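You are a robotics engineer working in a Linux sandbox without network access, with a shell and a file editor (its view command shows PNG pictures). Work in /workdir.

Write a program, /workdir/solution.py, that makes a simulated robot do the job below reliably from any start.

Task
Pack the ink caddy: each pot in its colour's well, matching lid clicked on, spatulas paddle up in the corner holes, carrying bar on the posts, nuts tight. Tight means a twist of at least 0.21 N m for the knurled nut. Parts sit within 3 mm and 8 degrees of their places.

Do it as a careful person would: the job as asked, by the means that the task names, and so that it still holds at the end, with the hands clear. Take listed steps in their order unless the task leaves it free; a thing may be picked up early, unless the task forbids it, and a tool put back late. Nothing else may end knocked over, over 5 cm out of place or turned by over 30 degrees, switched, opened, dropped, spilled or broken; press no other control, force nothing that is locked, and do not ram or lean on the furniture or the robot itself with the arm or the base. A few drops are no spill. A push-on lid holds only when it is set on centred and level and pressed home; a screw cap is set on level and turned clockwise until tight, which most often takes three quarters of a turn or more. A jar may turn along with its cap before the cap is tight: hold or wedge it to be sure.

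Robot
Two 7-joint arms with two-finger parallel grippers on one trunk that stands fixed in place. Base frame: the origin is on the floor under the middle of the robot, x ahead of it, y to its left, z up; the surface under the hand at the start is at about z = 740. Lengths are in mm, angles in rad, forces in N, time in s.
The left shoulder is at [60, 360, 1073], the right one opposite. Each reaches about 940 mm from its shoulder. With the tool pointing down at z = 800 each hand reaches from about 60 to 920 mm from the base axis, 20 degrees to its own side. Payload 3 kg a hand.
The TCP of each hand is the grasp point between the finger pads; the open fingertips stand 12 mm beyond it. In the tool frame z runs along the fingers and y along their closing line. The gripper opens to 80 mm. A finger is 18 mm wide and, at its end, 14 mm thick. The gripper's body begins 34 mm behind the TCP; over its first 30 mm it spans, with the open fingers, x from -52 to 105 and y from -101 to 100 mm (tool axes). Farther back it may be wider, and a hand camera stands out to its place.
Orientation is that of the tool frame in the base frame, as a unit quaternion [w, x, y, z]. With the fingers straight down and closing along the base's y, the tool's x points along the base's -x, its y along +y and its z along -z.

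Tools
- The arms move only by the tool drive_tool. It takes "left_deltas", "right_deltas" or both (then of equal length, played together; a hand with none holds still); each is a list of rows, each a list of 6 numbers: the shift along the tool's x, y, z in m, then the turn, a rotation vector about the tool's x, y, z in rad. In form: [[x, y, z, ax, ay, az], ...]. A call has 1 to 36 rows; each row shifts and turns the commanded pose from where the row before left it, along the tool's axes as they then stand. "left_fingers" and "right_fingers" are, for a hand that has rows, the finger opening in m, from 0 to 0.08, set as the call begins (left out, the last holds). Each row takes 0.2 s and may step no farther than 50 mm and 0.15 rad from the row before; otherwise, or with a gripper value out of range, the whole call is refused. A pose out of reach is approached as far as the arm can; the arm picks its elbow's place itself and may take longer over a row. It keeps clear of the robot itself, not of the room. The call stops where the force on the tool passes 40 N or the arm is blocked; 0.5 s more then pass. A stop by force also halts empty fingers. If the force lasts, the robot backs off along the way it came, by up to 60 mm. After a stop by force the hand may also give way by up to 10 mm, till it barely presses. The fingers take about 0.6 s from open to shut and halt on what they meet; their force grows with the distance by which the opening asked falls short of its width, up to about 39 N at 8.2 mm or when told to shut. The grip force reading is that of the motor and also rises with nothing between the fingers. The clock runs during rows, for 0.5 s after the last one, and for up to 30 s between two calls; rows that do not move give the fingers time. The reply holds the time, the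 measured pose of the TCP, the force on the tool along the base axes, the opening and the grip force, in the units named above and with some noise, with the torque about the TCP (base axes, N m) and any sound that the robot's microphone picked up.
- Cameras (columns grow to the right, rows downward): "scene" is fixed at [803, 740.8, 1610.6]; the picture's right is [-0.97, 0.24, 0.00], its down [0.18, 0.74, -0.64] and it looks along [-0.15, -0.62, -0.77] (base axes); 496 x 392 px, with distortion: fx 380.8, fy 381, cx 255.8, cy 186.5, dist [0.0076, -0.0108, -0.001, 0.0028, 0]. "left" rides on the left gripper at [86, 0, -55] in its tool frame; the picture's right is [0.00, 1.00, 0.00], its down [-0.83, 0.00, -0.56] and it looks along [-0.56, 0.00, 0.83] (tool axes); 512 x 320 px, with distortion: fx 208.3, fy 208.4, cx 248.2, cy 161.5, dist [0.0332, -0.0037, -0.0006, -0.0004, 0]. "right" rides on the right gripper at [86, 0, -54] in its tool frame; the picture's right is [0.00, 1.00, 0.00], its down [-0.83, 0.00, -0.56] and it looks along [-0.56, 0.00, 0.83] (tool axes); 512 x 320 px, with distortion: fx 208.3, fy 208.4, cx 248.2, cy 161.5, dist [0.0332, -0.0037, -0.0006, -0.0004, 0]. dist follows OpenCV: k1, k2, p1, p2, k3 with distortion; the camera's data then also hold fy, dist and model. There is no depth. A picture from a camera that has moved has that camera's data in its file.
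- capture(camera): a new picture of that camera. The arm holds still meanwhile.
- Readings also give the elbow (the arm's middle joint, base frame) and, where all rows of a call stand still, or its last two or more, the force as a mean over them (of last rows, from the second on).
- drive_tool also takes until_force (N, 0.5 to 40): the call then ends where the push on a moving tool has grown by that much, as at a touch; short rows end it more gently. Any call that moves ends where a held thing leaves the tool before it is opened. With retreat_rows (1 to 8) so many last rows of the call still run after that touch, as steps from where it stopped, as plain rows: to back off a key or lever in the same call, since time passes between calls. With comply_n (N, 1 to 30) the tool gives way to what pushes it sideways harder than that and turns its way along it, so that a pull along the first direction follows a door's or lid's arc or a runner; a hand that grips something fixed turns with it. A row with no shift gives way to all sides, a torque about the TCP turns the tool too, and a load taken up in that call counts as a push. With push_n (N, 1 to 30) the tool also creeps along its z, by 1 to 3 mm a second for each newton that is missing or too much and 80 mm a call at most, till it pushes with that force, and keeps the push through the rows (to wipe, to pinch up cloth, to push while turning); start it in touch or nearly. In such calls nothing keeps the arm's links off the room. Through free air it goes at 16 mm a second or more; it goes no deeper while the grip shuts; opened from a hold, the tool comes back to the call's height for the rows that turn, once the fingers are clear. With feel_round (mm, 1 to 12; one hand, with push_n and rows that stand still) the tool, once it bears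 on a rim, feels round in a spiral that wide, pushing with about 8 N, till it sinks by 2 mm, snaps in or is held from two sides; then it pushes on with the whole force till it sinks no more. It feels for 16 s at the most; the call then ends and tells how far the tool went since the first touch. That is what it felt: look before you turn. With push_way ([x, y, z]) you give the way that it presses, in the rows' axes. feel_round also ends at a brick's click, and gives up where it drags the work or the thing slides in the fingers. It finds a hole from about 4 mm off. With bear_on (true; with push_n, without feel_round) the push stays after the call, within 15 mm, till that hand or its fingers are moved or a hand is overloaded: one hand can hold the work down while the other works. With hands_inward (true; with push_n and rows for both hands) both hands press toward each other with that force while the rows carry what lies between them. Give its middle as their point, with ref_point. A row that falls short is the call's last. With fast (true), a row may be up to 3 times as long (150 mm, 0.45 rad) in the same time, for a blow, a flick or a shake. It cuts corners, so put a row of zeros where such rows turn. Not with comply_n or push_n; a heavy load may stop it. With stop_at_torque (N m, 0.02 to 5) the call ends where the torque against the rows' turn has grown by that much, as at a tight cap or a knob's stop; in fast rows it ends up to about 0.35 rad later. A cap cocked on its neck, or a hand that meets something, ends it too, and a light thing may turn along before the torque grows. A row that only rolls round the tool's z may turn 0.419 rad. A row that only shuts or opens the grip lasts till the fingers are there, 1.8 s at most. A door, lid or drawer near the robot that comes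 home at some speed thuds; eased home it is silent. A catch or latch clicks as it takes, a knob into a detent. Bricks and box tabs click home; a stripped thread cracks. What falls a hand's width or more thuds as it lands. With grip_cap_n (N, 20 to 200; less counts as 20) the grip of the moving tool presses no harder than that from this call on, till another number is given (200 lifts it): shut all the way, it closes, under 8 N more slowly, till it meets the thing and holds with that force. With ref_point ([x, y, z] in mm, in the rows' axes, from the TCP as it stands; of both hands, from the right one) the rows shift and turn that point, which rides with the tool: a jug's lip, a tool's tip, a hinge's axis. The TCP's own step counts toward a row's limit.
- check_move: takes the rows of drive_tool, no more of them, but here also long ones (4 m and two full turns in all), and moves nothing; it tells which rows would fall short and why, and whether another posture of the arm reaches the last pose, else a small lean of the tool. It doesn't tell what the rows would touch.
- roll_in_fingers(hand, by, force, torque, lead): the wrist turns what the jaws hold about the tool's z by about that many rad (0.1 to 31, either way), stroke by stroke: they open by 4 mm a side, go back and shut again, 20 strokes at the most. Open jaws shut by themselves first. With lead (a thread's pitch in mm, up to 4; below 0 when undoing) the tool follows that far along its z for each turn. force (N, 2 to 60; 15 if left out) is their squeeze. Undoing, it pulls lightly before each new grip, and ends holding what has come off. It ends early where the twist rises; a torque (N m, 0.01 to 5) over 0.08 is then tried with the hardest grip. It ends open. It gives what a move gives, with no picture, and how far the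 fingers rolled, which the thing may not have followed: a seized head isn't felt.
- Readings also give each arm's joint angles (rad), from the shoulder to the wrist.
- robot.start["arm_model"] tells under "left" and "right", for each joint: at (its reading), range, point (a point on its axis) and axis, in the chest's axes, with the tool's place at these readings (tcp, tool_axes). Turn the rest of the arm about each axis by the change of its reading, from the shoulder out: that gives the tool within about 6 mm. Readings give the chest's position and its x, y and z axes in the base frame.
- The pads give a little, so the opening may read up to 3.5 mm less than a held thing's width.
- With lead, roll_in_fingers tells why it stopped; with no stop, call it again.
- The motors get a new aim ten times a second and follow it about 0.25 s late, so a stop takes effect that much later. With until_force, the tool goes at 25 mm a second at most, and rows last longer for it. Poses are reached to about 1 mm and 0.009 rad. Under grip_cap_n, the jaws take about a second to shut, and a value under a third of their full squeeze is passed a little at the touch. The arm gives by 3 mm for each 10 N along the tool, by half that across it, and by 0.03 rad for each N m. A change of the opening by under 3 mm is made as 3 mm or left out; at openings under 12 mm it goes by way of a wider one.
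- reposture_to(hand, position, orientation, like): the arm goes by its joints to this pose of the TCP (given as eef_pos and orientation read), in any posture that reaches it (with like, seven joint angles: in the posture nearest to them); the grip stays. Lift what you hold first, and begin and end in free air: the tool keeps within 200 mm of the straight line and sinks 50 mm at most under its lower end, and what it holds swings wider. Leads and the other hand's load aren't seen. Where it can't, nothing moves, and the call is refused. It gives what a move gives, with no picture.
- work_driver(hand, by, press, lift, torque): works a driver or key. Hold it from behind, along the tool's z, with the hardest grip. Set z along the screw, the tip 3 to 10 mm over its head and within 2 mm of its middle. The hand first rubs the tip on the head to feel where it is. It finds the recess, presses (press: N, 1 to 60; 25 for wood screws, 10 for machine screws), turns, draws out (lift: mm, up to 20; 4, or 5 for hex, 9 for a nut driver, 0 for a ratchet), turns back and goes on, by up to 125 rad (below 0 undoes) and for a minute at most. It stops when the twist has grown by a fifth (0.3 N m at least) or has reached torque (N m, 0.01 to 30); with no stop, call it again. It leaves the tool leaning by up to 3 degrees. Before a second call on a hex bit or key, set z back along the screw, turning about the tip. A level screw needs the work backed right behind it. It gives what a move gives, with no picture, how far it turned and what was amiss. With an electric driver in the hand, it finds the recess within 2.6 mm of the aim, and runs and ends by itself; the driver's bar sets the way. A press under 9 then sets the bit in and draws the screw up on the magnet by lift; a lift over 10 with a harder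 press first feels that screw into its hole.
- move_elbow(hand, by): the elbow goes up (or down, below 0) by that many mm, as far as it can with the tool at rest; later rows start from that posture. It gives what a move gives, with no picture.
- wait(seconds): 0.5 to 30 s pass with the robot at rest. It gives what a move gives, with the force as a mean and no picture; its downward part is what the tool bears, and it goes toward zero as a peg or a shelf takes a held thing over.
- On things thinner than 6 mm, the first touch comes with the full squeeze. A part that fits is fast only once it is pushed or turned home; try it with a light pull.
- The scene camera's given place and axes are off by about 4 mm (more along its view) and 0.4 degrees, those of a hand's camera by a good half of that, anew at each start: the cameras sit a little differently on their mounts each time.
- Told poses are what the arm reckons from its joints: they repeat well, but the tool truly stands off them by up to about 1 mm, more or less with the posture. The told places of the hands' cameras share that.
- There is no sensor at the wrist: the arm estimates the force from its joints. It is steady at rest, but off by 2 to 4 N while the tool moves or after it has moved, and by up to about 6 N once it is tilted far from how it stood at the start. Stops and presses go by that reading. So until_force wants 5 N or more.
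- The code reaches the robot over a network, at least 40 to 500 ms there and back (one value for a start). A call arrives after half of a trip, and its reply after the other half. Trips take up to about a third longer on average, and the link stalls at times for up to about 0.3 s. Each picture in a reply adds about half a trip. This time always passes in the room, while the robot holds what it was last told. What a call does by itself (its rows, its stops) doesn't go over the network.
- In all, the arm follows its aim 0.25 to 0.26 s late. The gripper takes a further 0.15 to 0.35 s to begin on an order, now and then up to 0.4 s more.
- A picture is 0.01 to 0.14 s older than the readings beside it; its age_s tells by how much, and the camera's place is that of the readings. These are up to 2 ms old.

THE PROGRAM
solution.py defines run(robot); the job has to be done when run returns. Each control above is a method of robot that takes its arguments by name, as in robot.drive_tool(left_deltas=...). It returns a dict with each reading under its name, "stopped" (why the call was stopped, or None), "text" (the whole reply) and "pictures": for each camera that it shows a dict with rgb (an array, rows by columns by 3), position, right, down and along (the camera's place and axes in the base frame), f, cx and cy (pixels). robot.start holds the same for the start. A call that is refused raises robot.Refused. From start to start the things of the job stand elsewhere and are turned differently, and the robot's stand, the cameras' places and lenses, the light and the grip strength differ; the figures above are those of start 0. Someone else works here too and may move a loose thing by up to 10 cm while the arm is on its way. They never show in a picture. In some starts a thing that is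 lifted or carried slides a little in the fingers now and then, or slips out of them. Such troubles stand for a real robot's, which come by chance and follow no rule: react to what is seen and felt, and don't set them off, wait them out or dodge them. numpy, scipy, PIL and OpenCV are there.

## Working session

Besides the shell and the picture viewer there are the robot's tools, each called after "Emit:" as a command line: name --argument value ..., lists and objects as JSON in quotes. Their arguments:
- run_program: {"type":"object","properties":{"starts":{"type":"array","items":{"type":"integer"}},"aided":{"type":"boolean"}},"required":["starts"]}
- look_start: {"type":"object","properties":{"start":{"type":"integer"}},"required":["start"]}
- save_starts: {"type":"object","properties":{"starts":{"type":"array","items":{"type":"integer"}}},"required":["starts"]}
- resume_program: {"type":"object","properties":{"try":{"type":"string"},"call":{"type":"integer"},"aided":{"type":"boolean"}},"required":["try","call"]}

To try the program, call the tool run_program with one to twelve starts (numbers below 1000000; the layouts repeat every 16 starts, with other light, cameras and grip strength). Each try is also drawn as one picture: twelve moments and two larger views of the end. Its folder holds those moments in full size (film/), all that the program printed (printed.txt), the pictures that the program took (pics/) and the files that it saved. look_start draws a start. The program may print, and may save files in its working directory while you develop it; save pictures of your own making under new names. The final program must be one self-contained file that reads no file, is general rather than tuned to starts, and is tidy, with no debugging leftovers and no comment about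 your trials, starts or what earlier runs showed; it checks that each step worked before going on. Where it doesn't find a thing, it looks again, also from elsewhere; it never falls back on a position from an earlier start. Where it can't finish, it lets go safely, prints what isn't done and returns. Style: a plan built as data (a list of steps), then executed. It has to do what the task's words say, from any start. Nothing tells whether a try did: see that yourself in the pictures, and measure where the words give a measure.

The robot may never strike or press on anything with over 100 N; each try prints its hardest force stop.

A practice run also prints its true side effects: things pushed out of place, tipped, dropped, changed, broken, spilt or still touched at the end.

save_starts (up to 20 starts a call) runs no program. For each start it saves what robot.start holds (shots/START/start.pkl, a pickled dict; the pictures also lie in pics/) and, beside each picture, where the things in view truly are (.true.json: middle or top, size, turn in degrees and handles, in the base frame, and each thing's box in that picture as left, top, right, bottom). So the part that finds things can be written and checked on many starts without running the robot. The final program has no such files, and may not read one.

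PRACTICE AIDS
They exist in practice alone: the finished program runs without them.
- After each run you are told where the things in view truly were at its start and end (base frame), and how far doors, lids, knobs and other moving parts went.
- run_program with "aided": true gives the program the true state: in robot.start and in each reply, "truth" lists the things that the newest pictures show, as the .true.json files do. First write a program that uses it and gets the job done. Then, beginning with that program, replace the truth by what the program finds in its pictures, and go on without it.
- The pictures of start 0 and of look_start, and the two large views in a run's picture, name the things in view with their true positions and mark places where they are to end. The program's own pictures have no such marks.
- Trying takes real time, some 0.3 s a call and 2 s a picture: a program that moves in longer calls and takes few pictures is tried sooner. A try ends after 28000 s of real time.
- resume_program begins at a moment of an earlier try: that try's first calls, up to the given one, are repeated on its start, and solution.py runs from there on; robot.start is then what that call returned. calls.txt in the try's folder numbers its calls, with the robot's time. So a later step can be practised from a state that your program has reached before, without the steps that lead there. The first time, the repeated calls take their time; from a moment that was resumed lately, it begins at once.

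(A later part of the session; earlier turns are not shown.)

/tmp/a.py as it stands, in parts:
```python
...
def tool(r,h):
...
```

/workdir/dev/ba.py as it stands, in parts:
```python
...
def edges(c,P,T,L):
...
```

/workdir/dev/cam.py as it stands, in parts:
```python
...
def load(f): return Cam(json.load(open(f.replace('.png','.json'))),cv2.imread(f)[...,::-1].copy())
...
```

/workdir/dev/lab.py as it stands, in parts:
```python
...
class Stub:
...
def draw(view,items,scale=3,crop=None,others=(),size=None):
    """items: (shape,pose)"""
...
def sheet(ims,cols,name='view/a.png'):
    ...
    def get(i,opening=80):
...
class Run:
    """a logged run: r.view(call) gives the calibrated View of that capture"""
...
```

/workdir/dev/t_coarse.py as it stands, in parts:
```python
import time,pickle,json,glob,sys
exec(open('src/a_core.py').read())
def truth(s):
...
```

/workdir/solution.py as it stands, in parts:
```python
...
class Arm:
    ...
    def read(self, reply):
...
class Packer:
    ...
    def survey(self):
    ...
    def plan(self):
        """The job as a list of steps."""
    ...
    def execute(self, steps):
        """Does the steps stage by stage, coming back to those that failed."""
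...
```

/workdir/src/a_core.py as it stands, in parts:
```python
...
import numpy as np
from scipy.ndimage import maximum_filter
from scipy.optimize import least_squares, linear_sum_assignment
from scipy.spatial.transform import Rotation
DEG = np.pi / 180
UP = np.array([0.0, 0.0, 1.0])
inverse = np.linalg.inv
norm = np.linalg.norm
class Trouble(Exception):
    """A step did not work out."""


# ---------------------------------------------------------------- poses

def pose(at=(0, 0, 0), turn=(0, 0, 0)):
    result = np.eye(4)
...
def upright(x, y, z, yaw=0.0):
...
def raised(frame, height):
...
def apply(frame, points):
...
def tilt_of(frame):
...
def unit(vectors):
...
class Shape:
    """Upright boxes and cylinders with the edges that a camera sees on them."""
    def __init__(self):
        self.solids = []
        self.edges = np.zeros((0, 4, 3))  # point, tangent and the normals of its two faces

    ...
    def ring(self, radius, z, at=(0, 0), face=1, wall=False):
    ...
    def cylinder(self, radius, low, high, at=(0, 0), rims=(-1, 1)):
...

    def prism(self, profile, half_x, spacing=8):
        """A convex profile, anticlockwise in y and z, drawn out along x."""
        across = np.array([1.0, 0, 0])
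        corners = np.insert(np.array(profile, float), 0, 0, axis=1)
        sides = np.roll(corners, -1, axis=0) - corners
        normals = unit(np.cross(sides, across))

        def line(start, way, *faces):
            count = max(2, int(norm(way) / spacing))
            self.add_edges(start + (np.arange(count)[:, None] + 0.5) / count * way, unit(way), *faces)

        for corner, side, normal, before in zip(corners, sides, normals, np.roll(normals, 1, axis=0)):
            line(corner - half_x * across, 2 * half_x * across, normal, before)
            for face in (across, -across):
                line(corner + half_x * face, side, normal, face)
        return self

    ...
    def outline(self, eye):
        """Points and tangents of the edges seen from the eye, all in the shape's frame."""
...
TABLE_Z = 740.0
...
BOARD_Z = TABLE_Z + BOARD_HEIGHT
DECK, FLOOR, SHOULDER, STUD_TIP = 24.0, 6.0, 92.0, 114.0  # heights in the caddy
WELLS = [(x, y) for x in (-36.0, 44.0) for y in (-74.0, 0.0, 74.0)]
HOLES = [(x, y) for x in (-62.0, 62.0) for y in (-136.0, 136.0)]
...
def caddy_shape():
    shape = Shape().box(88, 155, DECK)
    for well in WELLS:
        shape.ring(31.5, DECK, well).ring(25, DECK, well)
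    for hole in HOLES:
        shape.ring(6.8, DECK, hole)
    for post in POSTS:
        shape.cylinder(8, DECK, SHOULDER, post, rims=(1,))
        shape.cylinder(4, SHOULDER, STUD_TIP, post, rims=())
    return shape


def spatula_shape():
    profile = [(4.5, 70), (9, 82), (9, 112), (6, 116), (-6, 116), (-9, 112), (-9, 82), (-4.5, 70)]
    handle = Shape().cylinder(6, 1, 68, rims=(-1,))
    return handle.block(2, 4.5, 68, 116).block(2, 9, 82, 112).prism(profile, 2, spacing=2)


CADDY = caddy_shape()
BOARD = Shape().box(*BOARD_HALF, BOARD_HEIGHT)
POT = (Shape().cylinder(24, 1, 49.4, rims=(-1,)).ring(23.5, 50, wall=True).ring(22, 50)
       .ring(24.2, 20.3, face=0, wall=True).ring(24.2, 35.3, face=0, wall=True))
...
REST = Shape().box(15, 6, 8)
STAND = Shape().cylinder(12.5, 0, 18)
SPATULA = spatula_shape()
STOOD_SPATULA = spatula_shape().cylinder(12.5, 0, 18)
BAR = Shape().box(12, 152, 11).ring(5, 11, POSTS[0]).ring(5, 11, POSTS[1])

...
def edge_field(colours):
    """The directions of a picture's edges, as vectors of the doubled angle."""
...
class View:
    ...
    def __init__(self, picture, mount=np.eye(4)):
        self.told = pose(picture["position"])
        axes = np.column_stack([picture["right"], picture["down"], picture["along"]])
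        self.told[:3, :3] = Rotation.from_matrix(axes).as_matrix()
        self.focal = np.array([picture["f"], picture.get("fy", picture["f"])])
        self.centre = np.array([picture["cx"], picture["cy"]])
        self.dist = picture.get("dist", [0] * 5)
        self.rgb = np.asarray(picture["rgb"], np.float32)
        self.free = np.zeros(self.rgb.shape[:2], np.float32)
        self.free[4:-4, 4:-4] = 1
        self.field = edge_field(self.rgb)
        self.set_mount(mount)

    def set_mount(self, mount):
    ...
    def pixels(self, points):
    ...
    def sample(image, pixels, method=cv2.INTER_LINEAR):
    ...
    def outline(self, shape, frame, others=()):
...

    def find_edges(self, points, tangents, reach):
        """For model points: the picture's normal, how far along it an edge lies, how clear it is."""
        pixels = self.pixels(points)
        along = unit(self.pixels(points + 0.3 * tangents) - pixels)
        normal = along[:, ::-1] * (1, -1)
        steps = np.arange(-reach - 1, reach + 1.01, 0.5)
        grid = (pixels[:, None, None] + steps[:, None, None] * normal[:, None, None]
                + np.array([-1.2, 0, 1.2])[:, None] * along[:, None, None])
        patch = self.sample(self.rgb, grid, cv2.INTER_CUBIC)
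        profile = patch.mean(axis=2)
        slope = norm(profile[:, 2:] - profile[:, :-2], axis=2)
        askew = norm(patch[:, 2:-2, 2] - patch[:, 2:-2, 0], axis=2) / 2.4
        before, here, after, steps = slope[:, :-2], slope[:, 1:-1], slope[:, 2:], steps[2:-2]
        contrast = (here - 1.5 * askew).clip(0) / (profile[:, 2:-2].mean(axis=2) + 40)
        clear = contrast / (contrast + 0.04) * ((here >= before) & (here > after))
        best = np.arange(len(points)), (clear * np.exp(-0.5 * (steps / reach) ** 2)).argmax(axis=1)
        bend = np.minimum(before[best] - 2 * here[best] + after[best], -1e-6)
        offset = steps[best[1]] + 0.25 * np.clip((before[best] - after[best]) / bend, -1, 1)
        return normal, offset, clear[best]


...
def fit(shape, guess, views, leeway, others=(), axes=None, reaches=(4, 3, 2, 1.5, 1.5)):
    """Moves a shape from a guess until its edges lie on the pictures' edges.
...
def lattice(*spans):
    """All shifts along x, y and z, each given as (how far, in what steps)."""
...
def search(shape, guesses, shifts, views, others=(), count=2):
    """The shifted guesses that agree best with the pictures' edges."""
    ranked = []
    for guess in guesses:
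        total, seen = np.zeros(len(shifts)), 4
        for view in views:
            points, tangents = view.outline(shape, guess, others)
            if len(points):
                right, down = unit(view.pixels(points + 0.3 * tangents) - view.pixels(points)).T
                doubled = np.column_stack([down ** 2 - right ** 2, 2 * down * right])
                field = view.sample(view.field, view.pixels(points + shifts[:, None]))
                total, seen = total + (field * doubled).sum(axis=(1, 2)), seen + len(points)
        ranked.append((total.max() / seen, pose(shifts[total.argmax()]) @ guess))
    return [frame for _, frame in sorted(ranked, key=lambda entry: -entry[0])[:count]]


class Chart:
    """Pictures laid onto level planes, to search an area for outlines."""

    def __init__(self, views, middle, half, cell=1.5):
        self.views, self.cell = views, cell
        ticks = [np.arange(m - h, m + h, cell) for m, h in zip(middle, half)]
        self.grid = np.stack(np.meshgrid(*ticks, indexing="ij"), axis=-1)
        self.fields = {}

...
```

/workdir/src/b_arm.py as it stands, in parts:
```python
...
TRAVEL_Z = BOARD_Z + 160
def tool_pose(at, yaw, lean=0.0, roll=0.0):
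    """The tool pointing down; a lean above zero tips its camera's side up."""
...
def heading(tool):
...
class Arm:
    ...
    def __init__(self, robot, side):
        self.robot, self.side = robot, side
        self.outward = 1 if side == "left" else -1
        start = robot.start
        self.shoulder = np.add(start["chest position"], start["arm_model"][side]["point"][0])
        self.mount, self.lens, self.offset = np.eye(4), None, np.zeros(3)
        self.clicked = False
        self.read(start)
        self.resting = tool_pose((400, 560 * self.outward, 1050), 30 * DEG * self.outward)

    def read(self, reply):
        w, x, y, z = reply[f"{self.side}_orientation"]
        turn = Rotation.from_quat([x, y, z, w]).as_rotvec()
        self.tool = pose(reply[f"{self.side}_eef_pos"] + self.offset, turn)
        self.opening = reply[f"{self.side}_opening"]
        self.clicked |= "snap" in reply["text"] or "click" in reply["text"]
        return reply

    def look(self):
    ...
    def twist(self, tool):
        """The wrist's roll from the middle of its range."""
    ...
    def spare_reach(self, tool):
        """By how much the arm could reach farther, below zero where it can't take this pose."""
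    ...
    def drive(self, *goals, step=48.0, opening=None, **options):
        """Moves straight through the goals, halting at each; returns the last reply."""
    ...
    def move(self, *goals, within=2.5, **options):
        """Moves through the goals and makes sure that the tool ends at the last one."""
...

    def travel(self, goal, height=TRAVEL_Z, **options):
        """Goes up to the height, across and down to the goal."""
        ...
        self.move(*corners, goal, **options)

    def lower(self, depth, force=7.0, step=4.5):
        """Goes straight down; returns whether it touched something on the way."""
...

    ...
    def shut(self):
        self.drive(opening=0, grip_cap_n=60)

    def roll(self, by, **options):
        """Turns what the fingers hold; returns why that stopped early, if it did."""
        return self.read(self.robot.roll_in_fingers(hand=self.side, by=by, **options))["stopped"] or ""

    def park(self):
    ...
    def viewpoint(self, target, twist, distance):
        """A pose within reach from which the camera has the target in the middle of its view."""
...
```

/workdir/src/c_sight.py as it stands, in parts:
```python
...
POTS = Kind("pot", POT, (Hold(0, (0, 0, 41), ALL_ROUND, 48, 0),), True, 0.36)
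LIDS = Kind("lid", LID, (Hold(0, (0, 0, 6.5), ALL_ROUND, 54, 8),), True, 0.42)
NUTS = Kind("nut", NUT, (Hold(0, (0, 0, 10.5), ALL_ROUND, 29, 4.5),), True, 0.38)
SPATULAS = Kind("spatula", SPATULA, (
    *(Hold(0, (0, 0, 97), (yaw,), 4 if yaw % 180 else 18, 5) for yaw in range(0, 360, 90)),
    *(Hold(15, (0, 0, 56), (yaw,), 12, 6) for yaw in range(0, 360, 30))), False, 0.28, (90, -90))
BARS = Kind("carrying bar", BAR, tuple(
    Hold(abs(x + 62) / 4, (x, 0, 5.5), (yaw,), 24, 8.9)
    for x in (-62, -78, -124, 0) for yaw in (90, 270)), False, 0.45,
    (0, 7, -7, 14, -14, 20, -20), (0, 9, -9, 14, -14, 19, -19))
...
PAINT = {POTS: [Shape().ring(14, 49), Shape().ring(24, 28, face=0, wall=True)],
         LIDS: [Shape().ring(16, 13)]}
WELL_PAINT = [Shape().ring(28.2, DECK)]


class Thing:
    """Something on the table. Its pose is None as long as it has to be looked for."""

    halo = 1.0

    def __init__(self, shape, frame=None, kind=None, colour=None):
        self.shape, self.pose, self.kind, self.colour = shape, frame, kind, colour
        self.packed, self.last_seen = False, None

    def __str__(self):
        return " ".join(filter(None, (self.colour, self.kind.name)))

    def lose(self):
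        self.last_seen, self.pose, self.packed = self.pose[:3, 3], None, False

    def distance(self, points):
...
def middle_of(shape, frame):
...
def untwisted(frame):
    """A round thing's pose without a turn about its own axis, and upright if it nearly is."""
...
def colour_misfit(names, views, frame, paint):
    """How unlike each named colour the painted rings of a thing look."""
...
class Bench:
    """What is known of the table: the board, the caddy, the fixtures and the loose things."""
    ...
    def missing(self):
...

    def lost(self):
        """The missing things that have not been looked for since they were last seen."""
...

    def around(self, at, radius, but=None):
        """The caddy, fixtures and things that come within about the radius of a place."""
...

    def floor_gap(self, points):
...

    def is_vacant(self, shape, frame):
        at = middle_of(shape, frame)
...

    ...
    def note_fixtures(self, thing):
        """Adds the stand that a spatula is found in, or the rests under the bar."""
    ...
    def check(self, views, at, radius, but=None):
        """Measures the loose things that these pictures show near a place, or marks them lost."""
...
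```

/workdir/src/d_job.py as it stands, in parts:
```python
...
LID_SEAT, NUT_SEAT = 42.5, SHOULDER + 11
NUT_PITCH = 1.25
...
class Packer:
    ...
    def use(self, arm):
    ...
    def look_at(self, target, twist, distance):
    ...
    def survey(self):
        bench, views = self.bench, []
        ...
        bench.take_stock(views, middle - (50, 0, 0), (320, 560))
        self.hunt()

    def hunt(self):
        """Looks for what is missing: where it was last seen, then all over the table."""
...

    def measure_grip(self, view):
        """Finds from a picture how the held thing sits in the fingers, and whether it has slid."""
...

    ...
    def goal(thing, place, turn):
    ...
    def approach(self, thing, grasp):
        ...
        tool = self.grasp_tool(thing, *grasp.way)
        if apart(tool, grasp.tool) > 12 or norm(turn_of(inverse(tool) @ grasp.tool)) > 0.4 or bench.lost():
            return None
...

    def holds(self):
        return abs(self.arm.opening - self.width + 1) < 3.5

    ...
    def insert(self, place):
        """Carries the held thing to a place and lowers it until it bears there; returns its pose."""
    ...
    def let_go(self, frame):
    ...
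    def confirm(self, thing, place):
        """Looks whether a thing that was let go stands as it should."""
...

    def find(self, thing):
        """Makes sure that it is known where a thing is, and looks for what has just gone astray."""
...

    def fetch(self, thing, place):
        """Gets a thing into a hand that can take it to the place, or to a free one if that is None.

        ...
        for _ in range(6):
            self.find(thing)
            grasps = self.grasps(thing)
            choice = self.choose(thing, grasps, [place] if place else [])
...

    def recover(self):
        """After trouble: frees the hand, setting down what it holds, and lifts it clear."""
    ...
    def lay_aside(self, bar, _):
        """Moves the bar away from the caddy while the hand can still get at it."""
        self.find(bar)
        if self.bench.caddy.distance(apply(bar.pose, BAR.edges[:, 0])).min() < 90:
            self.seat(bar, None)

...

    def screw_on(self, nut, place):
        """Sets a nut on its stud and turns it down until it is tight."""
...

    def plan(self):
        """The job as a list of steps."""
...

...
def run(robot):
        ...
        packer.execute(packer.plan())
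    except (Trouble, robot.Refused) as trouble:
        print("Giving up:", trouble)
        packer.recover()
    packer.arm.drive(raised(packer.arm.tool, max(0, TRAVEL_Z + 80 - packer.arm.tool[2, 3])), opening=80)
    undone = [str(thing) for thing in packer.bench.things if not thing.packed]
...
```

```bash
cd /workdir && for f in runs/0{09,10,11}_*/trace.txt; do r=$(basename $(dirname $f)); awk -v r=$r '/^==/{step=$2" "$3" "$4} /left the tool/&&/#/{print r, NR, "DROP", step, $1,$5,$6,$7} /!! LOST/{if(n++<6)print r, NR, "LOST", step, "|", $3,$4,$5,$6,$7}' $f; done | cut -c1-130; echo; grep -h 'cap\|n=60' runs/011_start10[12]/trace.txt | grep -o ' o[0-9.-]* ' | sort | uniq -c | tr '\n' ' '; cat runs/011_start104/printed.txt; tail -5 runs/011_start104/calls.txt | cut -c1-200
```

```text
010_start2 67 DROP seat carrying bar #38 [647.3 184.3 897.7
010_start2 71 LOST seat carrying bar | carrying bar [649.5 59.5 878.5
010_start25 177 LOST seat red pot | black pot [670.7 235.4 751.9
010_start30 78 LOST seat carrying bar | carrying bar [377.3 221.7 742.3
010_start30 670 LOST screw_on nut [702.0 | nut [702.0 23.7 862.5 y-170.1
010_start30 707 LOST screw_on nut [702.0 | nut [620.0 -232.8 755.7 y-124.6
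010_start30 746 LOST screw_on nut [702.0 | nut [619.3 -233.0 755.6 y-118.5
010_start30 784 LOST screw_on nut [702.0 | nut [619.8 -232.9 755.7 y-121.5
010_start30 825 LOST screw_on nut [702.0 | nut [620.8 -234.8 755.5 y-139.6
011_start100 562 LOST screw_on nut [580.0 | nut [619.9 -106.4 852.1 y39.7
011_start100 599 LOST screw_on nut None | nut [311.4 614.8 744.0 y65.4
011_start100 634 LOST screw_on nut None | nut [609.8 -481.1 746.9 y-136.4
011_start100 669 LOST screw_on nut None | nut [311.9 635.5 743.4 y80.4
011_start100 735 LOST screw_on nut None | nut [609.6 -481.9 747.0 y-131.1
011_start100 773 LOST screw_on nut None | nut [611.3 -481.4 747.1 y-145.0
011_start101 107 LOST seat pink pot | pink pot [516.5 242.1 751.9
011_start102 65 DROP seat carrying bar #36 [782.9 71.7 872.3
011_start102 69 LOST seat carrying bar | carrying bar [783.3 10.5 857.8
011_start102 183 DROP seat black pot #99 [621.5 235.4 902.0
011_start102 187 LOST seat black pot | black pot [621.9 236.4 860.9
011_start102 237 DROP seat red pot #126 [697.2 272.9 889.0
011_start102 241 LOST seat red pot | red pot [698.0 273.4 847.6
011_start102 527 DROP seat spatula [641.6 #292 [641.8 404.2 891.0
011_start102 531 LOST seat spatula [641.6 | spatula [642.2 404.0 788.6 y0.3
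011_start103 80 LOST seat pink pot | pink pot [639.7 320.3 752.1
011_start104 160 DROP seat yellow pot #84 [642.1 101.1 860.4
011_start104 164 LOST seat yellow pot | yellow pot [640.9 101.2 818.5
011_start105 473 LOST seat carrying bar | carrying bar [390.2 99.1 740.0
011_start105 547 LOST screw_on nut [519.0 | nut [700.9 150.1 851.1 y-39.6
011_start105 587 LOST screw_on nut None | nut [455.6 -619.5 755.4 y126.8
011_start107 104 LOST seat pink pot | pink pot [549.4 406.8 752.3
011_start107 447 DROP seat spatula [692.9 #251 [737.4 340.6 889.2
011_start107 451 LOST seat spatula [692.9 | spatula [737.2 341.4 788.2 y0.4
011_start108 128 LOST seat yellow pot | yellow pot [505.4 324.5 752.9
011_start108 552 LOST screw_on nut [437.0 | nut [504.6 126.9 852.5 y40.1
011_start108 592 LOST screw_on nut None | nut [388.3 -511.1 755.1 y-50.5
011_start108 653 LOST screw_on nut [435.9 | nut [582.5 -110.9 824.9 y100.2
011_start108 675 LOST screw_on nut [489.1 | nut [489.1 -355.8 748.5 y90.2

     12  o0.0        4  o17.9        5  o18.2        2  o23.0        3  o23.2        1  o27.5        1  o28.8        1  o29.2        1  o29.4        3  o47.4        1  o47.6        2  o47.7        3  o47.8        2  o48.0        3  o48.1        3  o52.2        3  o52.4        1  o52.7        2  o52.8        1  o52.9        2  o53.1  Giving up: the yellow pot is not found
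Not done: yellow pot, red lid, yellow lid, blue lid, green lid, black lid, pink lid, carrying bar, nut, nut, spatula, spatula, spatula, spatula
real 551 cpu 49 troubles 8
232 447.5 s drive_tool
233 448.2 s drive_tool
234 449.0 s drive_tool
235 449.7 s drive_tool
236 450.5 s drive_toolbasename: extra operand ‘runs/009_start6’
Try 'basename --help' for more information.
awk: fatal: cannot open file `runs/009_*/trace.txt' for reading: No such file or directory
```

```bash
cd /workdir && python3 dev/pics.py 1 3 011_start104:[89,91,93] 011_start107:[256,258,260]
```

```text
6
```

View /workdir/view/a.png

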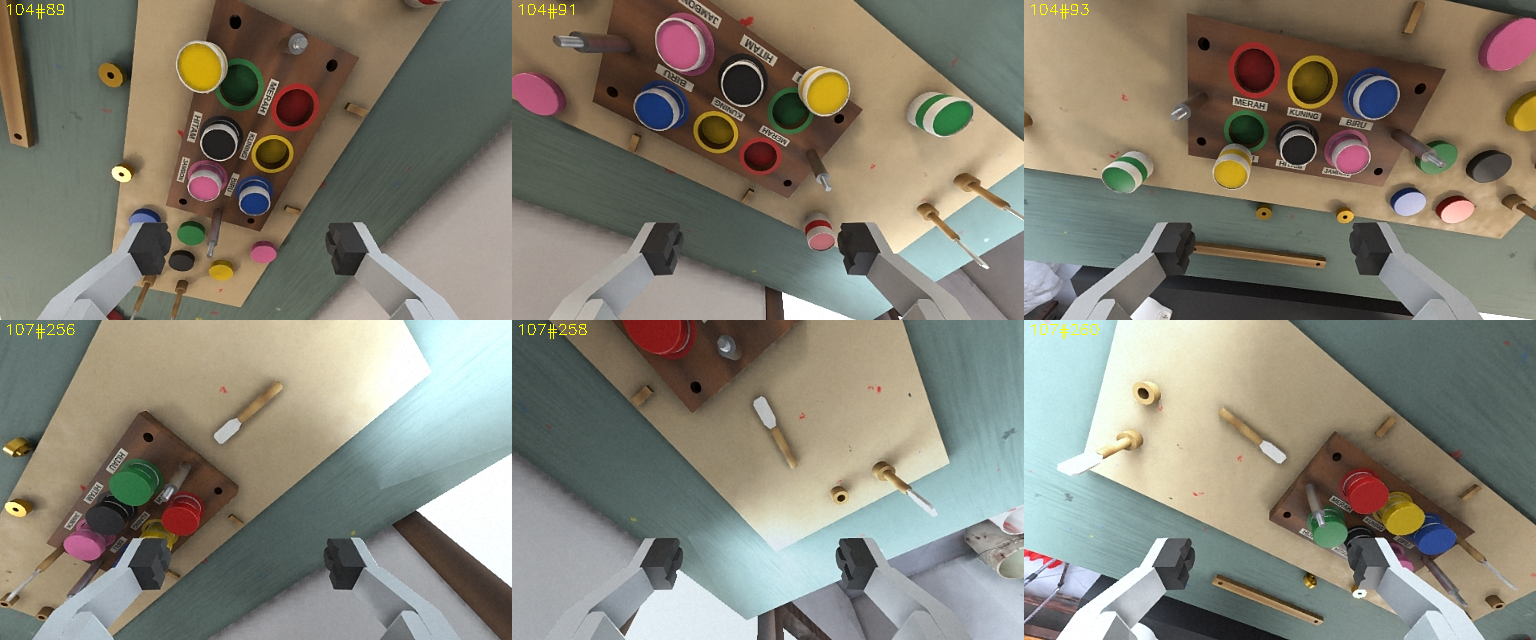

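```bash
cd /workdir && cp -r src src_011 && python3 - <<'E'
import re
a=open('src/a_core.py').read()
a=a.replace('''from scipy.ndimage import maximum_filter
''','''from scipy.ndimage import maximum_filter, minimum_filter
''')
a=a.replace('''        self.field = edge_field(self.rgb)
''','''        self.field = edge_field(self.rgb)
        self.haze = cv2.GaussianBlur(self.field, (0, 0), 1.3)
''')
a=a.replace('''    def find_edges(self, points, tangents, reach):''','''    def accord(self, field, points, tangents, shifts):
        """For each shift of the model points, how well they follow the field's edges, in sum."""
        right, down = unit(self.pixels(points + 0.3 * tangents) - self.pixels(points)).T
        doubled = np.column_stack([down ** 2 - right ** 2, 2 * down * right])
        return np.tensordot(self.sample(field, self.pixels(points + shifts[:, None])), doubled)

    def find_edges(self, points, tangents, reach):''')
a=a.replace('''            if len(points):
                right, down = unit(view.pixels(points + 0.3 * tangents) - view.pixels(points)).T
                doubled = np.column_stack([down ** 2 - right ** 2, 2 * down * right])
                field = view.sample(view.field, view.pixels(points + shifts[:, None]))
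                total, seen = total + (field * doubled).sum(axis=(1, 2)), seen + len(points)
''','''            if len(points):
                total, seen = total + view.accord(view.field, points, tangents, shifts), seen + len(points)
''')
a=a.replace('''class Chart:''','''def sweep(shape, frame, shifts, views, count=32):
    """Roughly, how well a shape agrees with the pictures at each of many far-flung shifts."""
    total = 0
    for view in views:
        points, tangents = shape.outline(apply(inverse(frame), view.eye))
        some = np.linspace(0, len(points) - 1, count).astype(int)
        total += view.accord(view.haze, apply(frame, points[some]), tangents[some] @ frame[:3, :3].T, shifts)
    return total / (count * len(views))


class Chart:''')
a=a.replace('''STOOD_SPATULA = spatula_shape().cylinder(12.5, 0, 18)
''','')
a=a.replace('''def spatula_shape():''','''def bores_shape():
    shape = Shape()
    for radius, places in ((25, WELLS), (7, HOLES)):
        for at in places:
            shape.cylinder(radius, FLOOR + 0.5, DECK + 1, at)
    return shape


def spatula_shape():''')
a=a.replace('''CADDY = caddy_shape()
''','''CADDY = caddy_shape()
BORES = bores_shape()
''')
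open('src/a_core.py','w').write(a)

c=open('src/c_sight.py').read()
c=c.replace('''WELL_PAINT = [Shape().ring(28.2, DECK)]
''','''WELL_PAINT = [Shape().ring(28.2, DECK)]
CELL = 4.0


def tumbles(yaw_step, tilt_step, bases=((0, 0, 0),), tilts=180):
    """Rows of turns, each of which tips a thing over step by step in one direction."""
    return [[upright(0, 0, 0, yaw * DEG) @ pose(turn=(0, tilt * DEG, 0)) @ pose(turn=np.multiply(base, DEG))
             for tilt in np.arange(-tilts, tilts, tilt_step)]
            for base in bases for yaw in range(0, 180, yaw_step)]


TUMBLES = {POTS: tumbles(15, 15), LIDS: tumbles(20, 10, tilts=90), NUTS: tumbles(30, 22.5),
           SPATULAS: tumbles(6, 6), BARS: tumbles(3, 3, [(0, 0, 90), (69.28, 69.28, 69.28)], 45)}
''')
c=c.replace('''    def is_vacant(self, shape, frame):''','''    def relief(self, spots):
        """The heights of the table, or of what is known to stand on it, at places in a list."""
        heights = np.full(len(spots), TABLE_Z)
        for thing in [self.board] + self.around(spots.mean(axis=0), 2000):
            corners = apply(thing.pose, thing.shape.edges[:, 0])
            low, high = corners.min(axis=0), corners.max(axis=0)
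            near = ((spots > low) & (spots < high))[:, :2].all(axis=1)
            levels = np.arange(high[2], low[2], -2)
            points = spots[near, None] * (1, 1, 0) + levels[:, None] * UP
            inside = thing.distance(points) < 0.5
            if thing is self.caddy:
                inside &= BORES.distance(apply(inverse(thing.pose), points)) > 0
            heights[near] = np.maximum(heights[near], (inside * levels).max(axis=1))
        return heights

    def resting_poses(self, kind, at, half):
        """For each turn of a thing: its pose at the place, and the shifts after which it could rest."""
        corners = kind.shape.edges[:, 0] - middle_of(kind.shape, np.eye(4))
        margin, count = int(norm(corners, axis=1).max() / CELL) + 2, 2 * int(half / CELL) + 1
        far = (margin + count // 2) * CELL
        shifts = lattice((far, CELL), (far, CELL), (0, 1))
        side = count + 2 * margin
        relief = minimum_filter(self.relief(at + shifts).reshape(side, side), 2) - at[2]
        shifts = shifts.reshape(side, side, 3)[margin:-margin, margin:-margin]
        for turns in TUMBLES[kind]:
            heights = np.full((len(turns), count, count), -np.inf)
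            for height, turn in zip(heights, turns):
                for x, y, z in apply(turn, corners):
                    row, column = margin + round(y / CELL), margin + round(x / CELL)
                    np.maximum(height, relief[row:row + count, column:column + count] - z, out=height)
            stable = heights <= minimum_filter(heights, (3, 1, 1), mode="wrap")
            for height, turn, where in zip(heights, turns, stable):
                if where.any():
                    frame = pose(at) @ turn @ pose(-middle_of(kind.shape, np.eye(4)))
                    yield frame, shifts[where] + height[where][:, None] * UP

    def refine(self, thing, guess, views):
        """The fit of a thing near a guess, however it may be tilted."""
        at = middle_of(thing.shape, guess)
        others = self.around(at, 160, thing)
        guess = search(thing.shape, [guess], lattice((3, 1.5), (3, 1.5), (4.5, 1.5)), views, others)[0]
        return fit(thing.shape, guess, views, (2, 2, 2, 0.15, 0.15, 0.15), others, pose(at),
                   reaches=(4, 4, 3, 2, 1.5, 1.5))

    def rummage(self, thing, views, at, half=130):
        """Fits of a thing that lies anyhow and on anything around a place, the best first."""
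        ranked, guesses = [], []
        for frame, shifts in self.resting_poses(thing.kind, at, half):
            scores = sweep(thing.shape, frame, shifts, views)
            ranked += [(scores[i], pose(shifts[i]) @ frame) for i in np.argsort(-scores)[:8]]
        for _, frame in sorted(ranked, key=lambda entry: -entry[0]):
            at = middle_of(thing.shape, frame)
            near = [other for other, there in guesses if norm(at - there) < 12]
            if len(guesses) < 24 and len(near) < 3 and all(norm((frame - other)[:3, 2]) > 0.4 for other in near):
                guesses.append((frame, at))
        fits = [self.refine(thing, frame, views) for frame, _ in guesses]
        return sorted(fits, key=lambda found: -found.support)

    def is_vacant(self, shape, frame):''')
open('src/c_sight.py','w').write(c)
E
cat > dev/replay.py <<'E'
"""replay.py RUN call...: replays a run's own solution.py and stores the bench as it stood at those calls"""
import sys,pickle,glob,os,cv2,numpy as np
run=sys.argv[1]; stops=sorted(map(int,sys.argv[2:]))
log=pickle.load(open(f'runs/{run}/log.pkl','rb'))
fs=sorted((int(os.path.basename(f).split('_')[0]),f) for f in glob.glob(f'runs/{run}/pics/*.png'))
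files=dict(zip([i for i,l in enumerate(log) if l[0]=='capture'],[f for k,f in fs if k]))
for c,p in log[0][2]['pictures'].items(): p['rgb']=cv2.imread(f'runs/{run}/pics/000_{c}.png')[...,::-1]
G={}; src=open(f'runs/{run}/solution.py').read().split('# ======== development')[0]; exec(src,G)
class Done(BaseException): pass
class R:
    start=log[0][2]; Refused=ValueError; i=0
    def __getattr__(s,n):
        def call(**kw):
            s.i+=1; m,k,r=log[s.i]; assert m==n,(s.i,m,n)
            if n=='capture': r['pictures'][k['camera']]['rgb']=cv2.imread(files[s.i])[...,::-1]
            if s.i in stops:
                b=p.bench; cases.append(dict(call=s.i,things=[(t.pose,t.packed,t.last_seen) for t in b.things],caddy=b.caddy.pose,board=b.board.pose,fixtures=[(len(f.shape.edges),f.pose) for f in b.fixtures]))
                if s.i==stops[-1]: raise Done
            return r
        return call
cases=[]; r=R(); p=G['Packer'](r)
try: p.survey(); p.execute(p.plan())
except Done: pass
for c in cases:
    caps=[i for i in files if i>=c['call']]; c['views']=caps[:3]
pickle.dump(cases,open(f'runs/{run}/cases.pkl','wb')); print(run,[(c['call'],c['views']) for c in cases])
E
for r in 101 102 103 104 107 108; do echo $r $(awk '/^  hunt /{f=1} f&&/capture/{print substr($1,2); f=0}' runs/011_start$r/trace.txt); done
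```

```text
101 32 60
102 32 41 104 131 297
103 32 47
104 32 89 154 174 194 214
107 32 59 256 295 315 335 355
108 32 73 313 339 357 377 388 406 424 442 460 478 496 514
```

```bash
cd /workdir && sed -i 's/BARS: tumbles(3, 3, \[(0, 0, 90), (69.28, 69.28, 69.28)\], 45)/BARS: tumbles(3, 3, [(0, 0, 90)], 45)/' src/c_sight.py && (python3 dev/replay.py 011_start102 41 104 131 297; python3 dev/replay.py 011_start101 60;  python3 dev/replay.py 011_start103 47) & (cd /workdir; python3 dev/replay.py 011_start104 89; python3 dev/replay.py 011_start107 59 256; python3 dev/replay.py 011_start108 73 ); wait
```

```text
011_start104 [(89, [89, 91, 93])]
011_start102 [(41, [41, 43, 45]), (104, [104, 106, 108]), (131, [131, 133, 135]), (297, [297, 299, 301])]
011_start107 [(59, [59, 61, 63]), (256, [256, 258, 260])]
011_start101 [(60, [60, 62, 64])]
011_start108 [(73, [73, 75, 77])]
011_start103 [(47, [47, 49, 51])]
```

```bash
cd /workdir && cat > dev/t_rum.py <<'E'
"""t_rum.py RUN[:calls]...: the general search on stored cases; draws the best fit"""
exec(open('dev/lab.py').read())
def P(f): return f"[{f[0,3]:.0f} {f[1,3]:.0f} {f[2,3]:.1f} t{tilt_of(f)/DEG:.0f}]"
def load(r,c):
    b=Bench(); b.caddy.pose,b.board.pose=c['caddy'],c['board']
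    for t,(p,k,l) in zip(b.things,c['things']): t.pose,t.packed,t.last_seen=p,k,l
    b.fixtures=[Thing(STAND if n==len(STAND.edges) else REST,p) for n,p in c['fixtures']]
    return b,[r.view(i) for i in c['views']]
if __name__=='__main__' and sys.argv[0].endswith('t_rum.py'):
  ims=[]
  for a in sys.argv[1:]:
    run,*only=a.split(':'); r=Run(run)
    for c in pickle.load(open(f'runs/{run}/cases.pkl','rb')):
        if only and str(c['call']) not in only[0].split(','): continue
        b,views=load(r,c)
        for t in b.missing():
            if t.last_seen is None: continue
            at=c.get('at',np.append(t.last_seen[:2],BOARD_Z+20)); t0=time.time(); fits=b.rummage(t,views,at)
            m=middle_of(t.shape,fits[0].pose); rest=[f for f in fits if norm(middle_of(t.shape,f.pose)-m)>15]
            print(run[4:],c['call'],t,f"{time.time()-t0:.0f}s d{norm((m-at)[:2]):.0f}",P(fits[0].pose),' '.join(f"{f.support:.2f}" for f in fits[:3]),'| other',*[f"{f.support:.2f}" for f in rest[:2]])
            ims+=[draw(v,[(t.shape,fits[0].pose)],crop=(m,max(45,norm(np.ptp(t.shape.edges[:,0],axis=0))*.6)),size=170) for v in views[:3]]
  sheet(ims,9)
E
python3 dev/t_rum.py 011_start102 011_start101 011_start103 011_start104 011_start107 011_start108
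```

```text
start102 41 carrying bar 8s d3 [784 14 759.4 t1] 0.75 0.56 0.53 | other 0.53 0.48
start102 104 black pot 3s d12 [633 241 753.1 t0] 0.69 0.66 0.30 | other 0.30 0.29
start102 131 red pot 3s d4 [702 272 752.4 t0] 0.69 0.64 0.30 | other 0.30 0.24
start102 297 spatula 9s d2 [642 406 756.8 t1] 0.46 0.40 0.31 | other 0.40 0.31
start101 60 pink pot 3s d46 [530 287 753.2 t1] 0.58 0.58 0.36 | other 0.36 0.32
start103 47 pink pot 3s d78 [562 326 754.0 t0] 0.59 0.54 0.31 | other 0.31 0.31
start104 89 yellow pot 4s d81 [572 144 777.1 t0] 0.73 0.65 0.44 | other 0.44 0.44
start107 59 pink pot 3s d84 [579 486 751.9 t0] 0.74 0.61 0.52 | other 0.37 0.32
start107 256 spatula 9s d27 [725 418 759.4 t91] 0.72 0.49 0.41 | other 0.49 0.39
start108 73 yellow pot 3s d59 [562 339 752.4 t0] 0.70 0.63 0.42 | other 0.32 0.30
```

View /workdir/view/a.png

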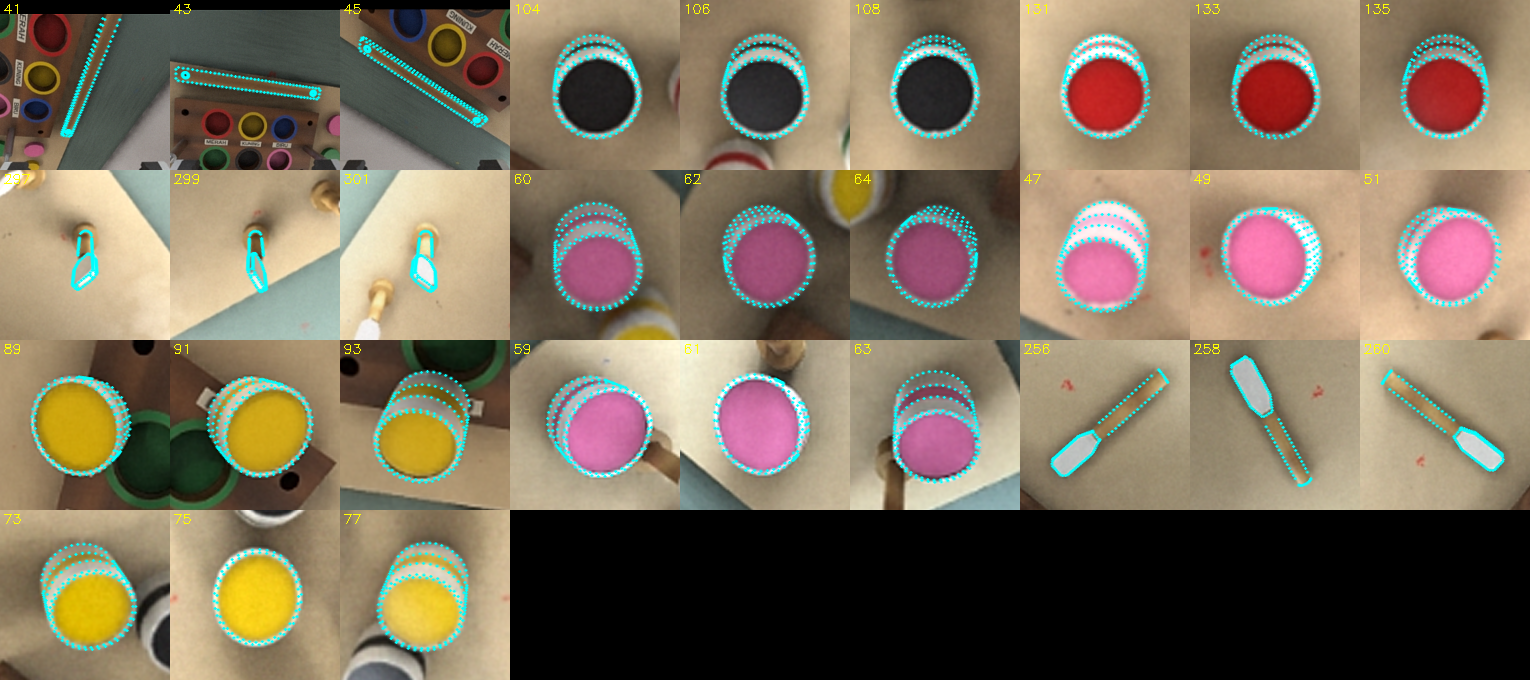

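```bash
cd /workdir && python3 - <<'E'
a=open('src/a_core.py').read()
a=a.replace('''    """A step did not work out."""
''','''    """A step did not work out."""


class Impasse(Exception):
    """It is useless or unsafe to go on."""
''')
a=a.replace('''        self.solids = []
''','''        self.solids, self.bores = [], []
''')
a=a.replace('''    def prism(self, profile''','''    def bore(self, radius, floor, at=(0, 0)):
        self.bores.append(Shape().cylinder(radius, floor, floor + 30, at))
        return self

    def prism(self, profile''')
a=a.replace(a[a.index('def bores_shape'):a.index('def spatula_shape')],'')
a=a.replace('''BORES = bores_shape()
''','')
a=a.replace('''.ring(25, DECK, well)
''','''.ring(25, DECK, well).bore(25, FLOOR, well)
''').replace('''        shape.ring(6.8, DECK, hole)
''','''        shape.ring(6.8, DECK, hole).bore(6.8, FLOOR, hole)
''').replace('STAND = Shape().cylinder(12.5, 0, 18)','STAND = Shape().cylinder(12.5, 0, 18).bore(6.8, 0)')
open('src/a_core.py','w').write(a)

b=open('src/b_arm.py').read()
b=b.replace('''        self.clicked = False
''','''        self.clicked = self.emptied = False
''')
b=b.replace('''"click" in reply["text"]
''','''"click" in reply["text"]
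        self.emptied |= "left the tool" in reply["text"]
''')
b=b.replace(b[b.index('    def travel('):b.index('    def lower(')],'''    def travel(self, goal, height=TRAVEL_Z, within=2.5, **options):
        """Goes up to the height, across, and down to the goal with a feel for what is in the way."""
        rise, fall = height - self.tool[2, 3], height - goal[2, 3]
        over = raised(goal, max(fall, 0))
        self.move(*[raised(self.tool, rise)] * bool(rise > 1), over, within=10 if fall > 1 else within,
                  **options)
        if fall > 1:
            self.move(goal, within=within, step=10, until_force=12)

''')
b=b.replace('''        self.drive(opening=0, grip_cap_n=60)
''','''        self.drive(opening=0, grip_cap_n=60)
        self.emptied = False
''')
b=b.replace('''        """Turns what the fingers hold; returns why that stopped early, if it did."""
        return self.read(self.robot.roll_in_fingers(hand=self.side, by=by, **options))["stopped"] or ""
''','''        """Turns what the fingers hold; returns how far, and why that stopped early if it did."""
        reply = self.read(self.robot.roll_in_fingers(hand=self.side, by=by, **options))
        return reply["fingers rolled"], reply["stopped"] or ""
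''')
open('src/b_arm.py','w').write(b)

c=open('src/c_sight.py').read()
c=c.replace('''            if thing is self.caddy:
                inside &= BORES.distance(apply(inverse(thing.pose), points)) > 0
''','''            for bore in thing.shape.bores:
                inside &= bore.distance(apply(inverse(thing.pose), points)) > -0.5
''')
c=c.replace(c[c.index('    def lost('):c.index('    def around(')],'')
c=c.replace('''        self.last_seen, self.pose, self.packed = self.pose[:3, 3], None, False''','''        self.last_seen, self.pose, self.packed = middle_of(self.shape, self.pose), None, False''')
c=c.replace('''    def rummage(self, thing, views, at, half=130):
        """Fits of a thing that lies anyhow and on anything around a place, the best first."""
''','''    def merit(self, thing, found, views):
        """A fit's support, less what speaks against it: its colour, no room, standing on its head."""
        points = apply(found.pose, thing.shape.edges[:, 0])
        sunk = self.floor_gap(points) < -4
        for other in self.around(points.mean(axis=0), 160, thing):
            inside = other.distance(points) < -2
            for bore in other.shape.bores:
                inside &= bore.distance(apply(inverse(other.pose), points)) > 2
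            sunk |= inside
        merit = found.support - sunk.mean() - 0.04 * (tilt_of(found.pose) > 135 * DEG)
        if thing.colour:
            merit -= 0.3 * (colour_misfit([thing.colour], views, found.pose, PAINT[thing.kind])[0] - 0.4).clip(0)
        return found._replace(support=merit)

    def rummage(self, thing, views, at, half=130):
        """Fits of a thing that lies anyhow and on anything around a place, the best first."""
''')
c=c.replace('''        return fit(thing.shape, guess, views, (2, 2, 2, 0.15, 0.15, 0.15), others, pose(at),
                   reaches=(4, 4, 3, 2, 1.5, 1.5))
''','''        found = fit(thing.shape, guess, views, (2, 2, 2, 0.15, 0.15, 0.15), others, pose(at),
                    reaches=(4, 4, 3, 2, 1.5, 1.5))
        return self.merit(thing, found, views)
''')
open('src/c_sight.py','w').write(c)

d=open('src/d_job.py').read()
d=d.replace(d[d.index('    def hunt(self):'):d.index('    def measure_grip')],'''    def look_round(self, at, twists, distance):
        """Pictures of a place from the sides that an arm can reach."""
        if norm((at - self.arm.shoulder)[:2]) > 800:
            self.use(min(self.arms, key=lambda arm: norm(at - arm.shoulder)))
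        arm = self.arm
        twists = sorted(twists, reverse=bool(arm.twist(arm.tool) * arm.outward > 0))
        return [self.look_at(at, twist, distance) for twist in twists
                if arm.spare_reach(arm.viewpoint(at, twist * DEG * arm.outward, distance)) > -5]

    def pin_down(self, thing, fits):
        """Takes a closer look at the best of the fits, and adopts what that bears out."""
        at = middle_of(thing.shape, fits[0].pose)
        views = self.look_round(at, (-50, 45, 135), max(110, TRAVEL_Z - at[2]))
        fits = [self.bench.refine(thing, found.pose, views) for found in fits[:6]
                if views and norm(middle_of(thing.shape, found.pose) - at) < 40]
        best = max(fits, key=lambda found: found.support, default=None)
        if best and best.support > thing.kind.sure + 0.08:
            thing.pose = untwisted(best.pose) if thing.kind.round else best.pose
            self.bench.note_fixtures(thing)

    def hunt(self):
        """Looks for what is missing: where it was last seen, then ever farther from there."""
        bench, visited = self.bench, []
        tiles = list(apply(bench.board.pose, lattice((220, 220), (480, 240), (0, 1))))
        while bench.missing():
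            wanted = bench.missing()[0]
            first = self.arm.tool[:3, 3] if wanted.last_seen is None else wanted.last_seen
            spots = [spot for spot in [first] + sorted(tiles, key=lambda tile: norm(tile - first))
                     if all(norm((spot - old)[:2]) > 40 for old in visited)]
            if not spots:
                raise Impasse(f"the {wanted} is not found")
            at = np.append(spots[0][:2], BOARD_Z + 20)
            visited.append(at)
            views = self.look_round(at, (-100, 0, 100), 220)
            bench.check(views, at, 200)
            for thing in bench.missing() if views else []:
                fits = bench.rummage(thing, views, at)
                if fits[0].support > thing.kind.sure:
                    self.pin_down(thing, fits)

''')
d=d.replace('or bench.lost():','or bench.missing():')
d=d.replace('''        return abs(self.arm.opening - self.width + 1) < 3.5''','''        return abs(self.arm.opening - self.width + 1) < 3.5 and not self.arm.emptied''')
d=d.replace(d[d.index('    def find(self, thing):'):d.index('    def fetch(')],'')
d=d.replace('            self.find(thing)\n','            self.hunt()\n').replace('        self.find(bar)\n','        self.hunt()\n')
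d=d.replace(d[d.index('    def screw_on('):d.index('    def plan(')],'''    def spin(self, seated, by, **options):
        """Rolls a nut on its stud; as the hand drifts in that, it is then centred anew."""
        arm = self.arm
        turned, stop = arm.roll(by, lead=np.copysign(NUT_PITCH, by), **options)
        if arm.opening > self.width + 5:
            arm.move(tool_pose(seated[:3, 3] + 19 * UP, heading(arm.tool)), step=10)
        return turned, stop

    def screw_on(self, nut, place):
        """Sets a nut on its stud and turns it down until it is tight."""
        self.fetch(nut, place)
        seated = raised(self.insert(place), NUT_SEAT - place.frame[2, 3])
        total, stop = 0, ""
        for _ in range(14):
            if not stop:
                turned, stop = self.spin(seated, 2 * np.pi, force=15, torque=0.3)
                total += turned
        if "nothing" in stop:
            raise Trouble("the nut has come off its stud")
        if "torque" not in stop or total * NUT_PITCH / (2 * np.pi) < 5:
            for _ in range(10):
                self.spin(seated, -2 * np.pi, force=30, torque=0.5)
                if self.holds():
                    raise Trouble("the nut does not run down its stud")
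            self.let_go(seated)
            raise Impasse("a nut is stuck on its stud")
        self.spin(seated, 0.8, force=60, torque=0.4)
        self.let_go(seated)
        try:
            self.confirm(nut, place)
        except Trouble as trouble:
            raise Impasse(trouble) from None

''')
d=d.replace('''    except (Trouble, robot.Refused) as trouble:
        print("Giving up:", trouble)
        packer.recover()
''','''    except (Trouble, Impasse, robot.Refused) as trouble:
        print("Giving up:", trouble)
        packer.recover()
''')
open('src/d_job.py','w').write(d)
E
grep -n "last_seen\|lost()" src/*.py; python3 - <<'E'
import pickle,glob,collections
c=collections.Counter()
for f in sorted(glob.glob('/workdir/runs/011_*/log.pkl')):
    for n,kw,r in pickle.load(open(f,'rb')):
        if 'left the tool' in r['text']: c[(n,r.get('stopped'),[l for l in r['text'].split('\n') if 'left the tool' in l][0][:150])]+=1
for k,v in c.items(): print(v,k)
E
```

```text
src/c_sight.py:49:        self.packed, self.last_seen = False, None
src/c_sight.py:55:        self.last_seen, self.pose, self.packed = middle_of(self.shape, self.pose), None, False
src/d_job.py:136:            first = self.arm.tool[:3, 3] if wanted.last_seen is None else wanted.last_seen
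1 ('drive_tool', 'stopped in row 4 (left hand): the held thing left the tool; the commanded pose is now the measured one', 'stopped in row 4 (left hand): the held thing left the tool; the commanded pose is now the measured one')
3 ('drive_tool', 'stopped in row 5 (left hand): the held thing left the tool; the commanded pose is now the measured one', 'stopped in row 5 (left hand): the held thing left the tool; the commanded pose is now the measured one')
2 ('drive_tool', 'stopped in row 10 (left hand): the held thing left the tool; the commanded pose is now the measured one', 'stopped in row 10 (left hand): the held thing left the tool; the commanded pose is now the measured one')
```

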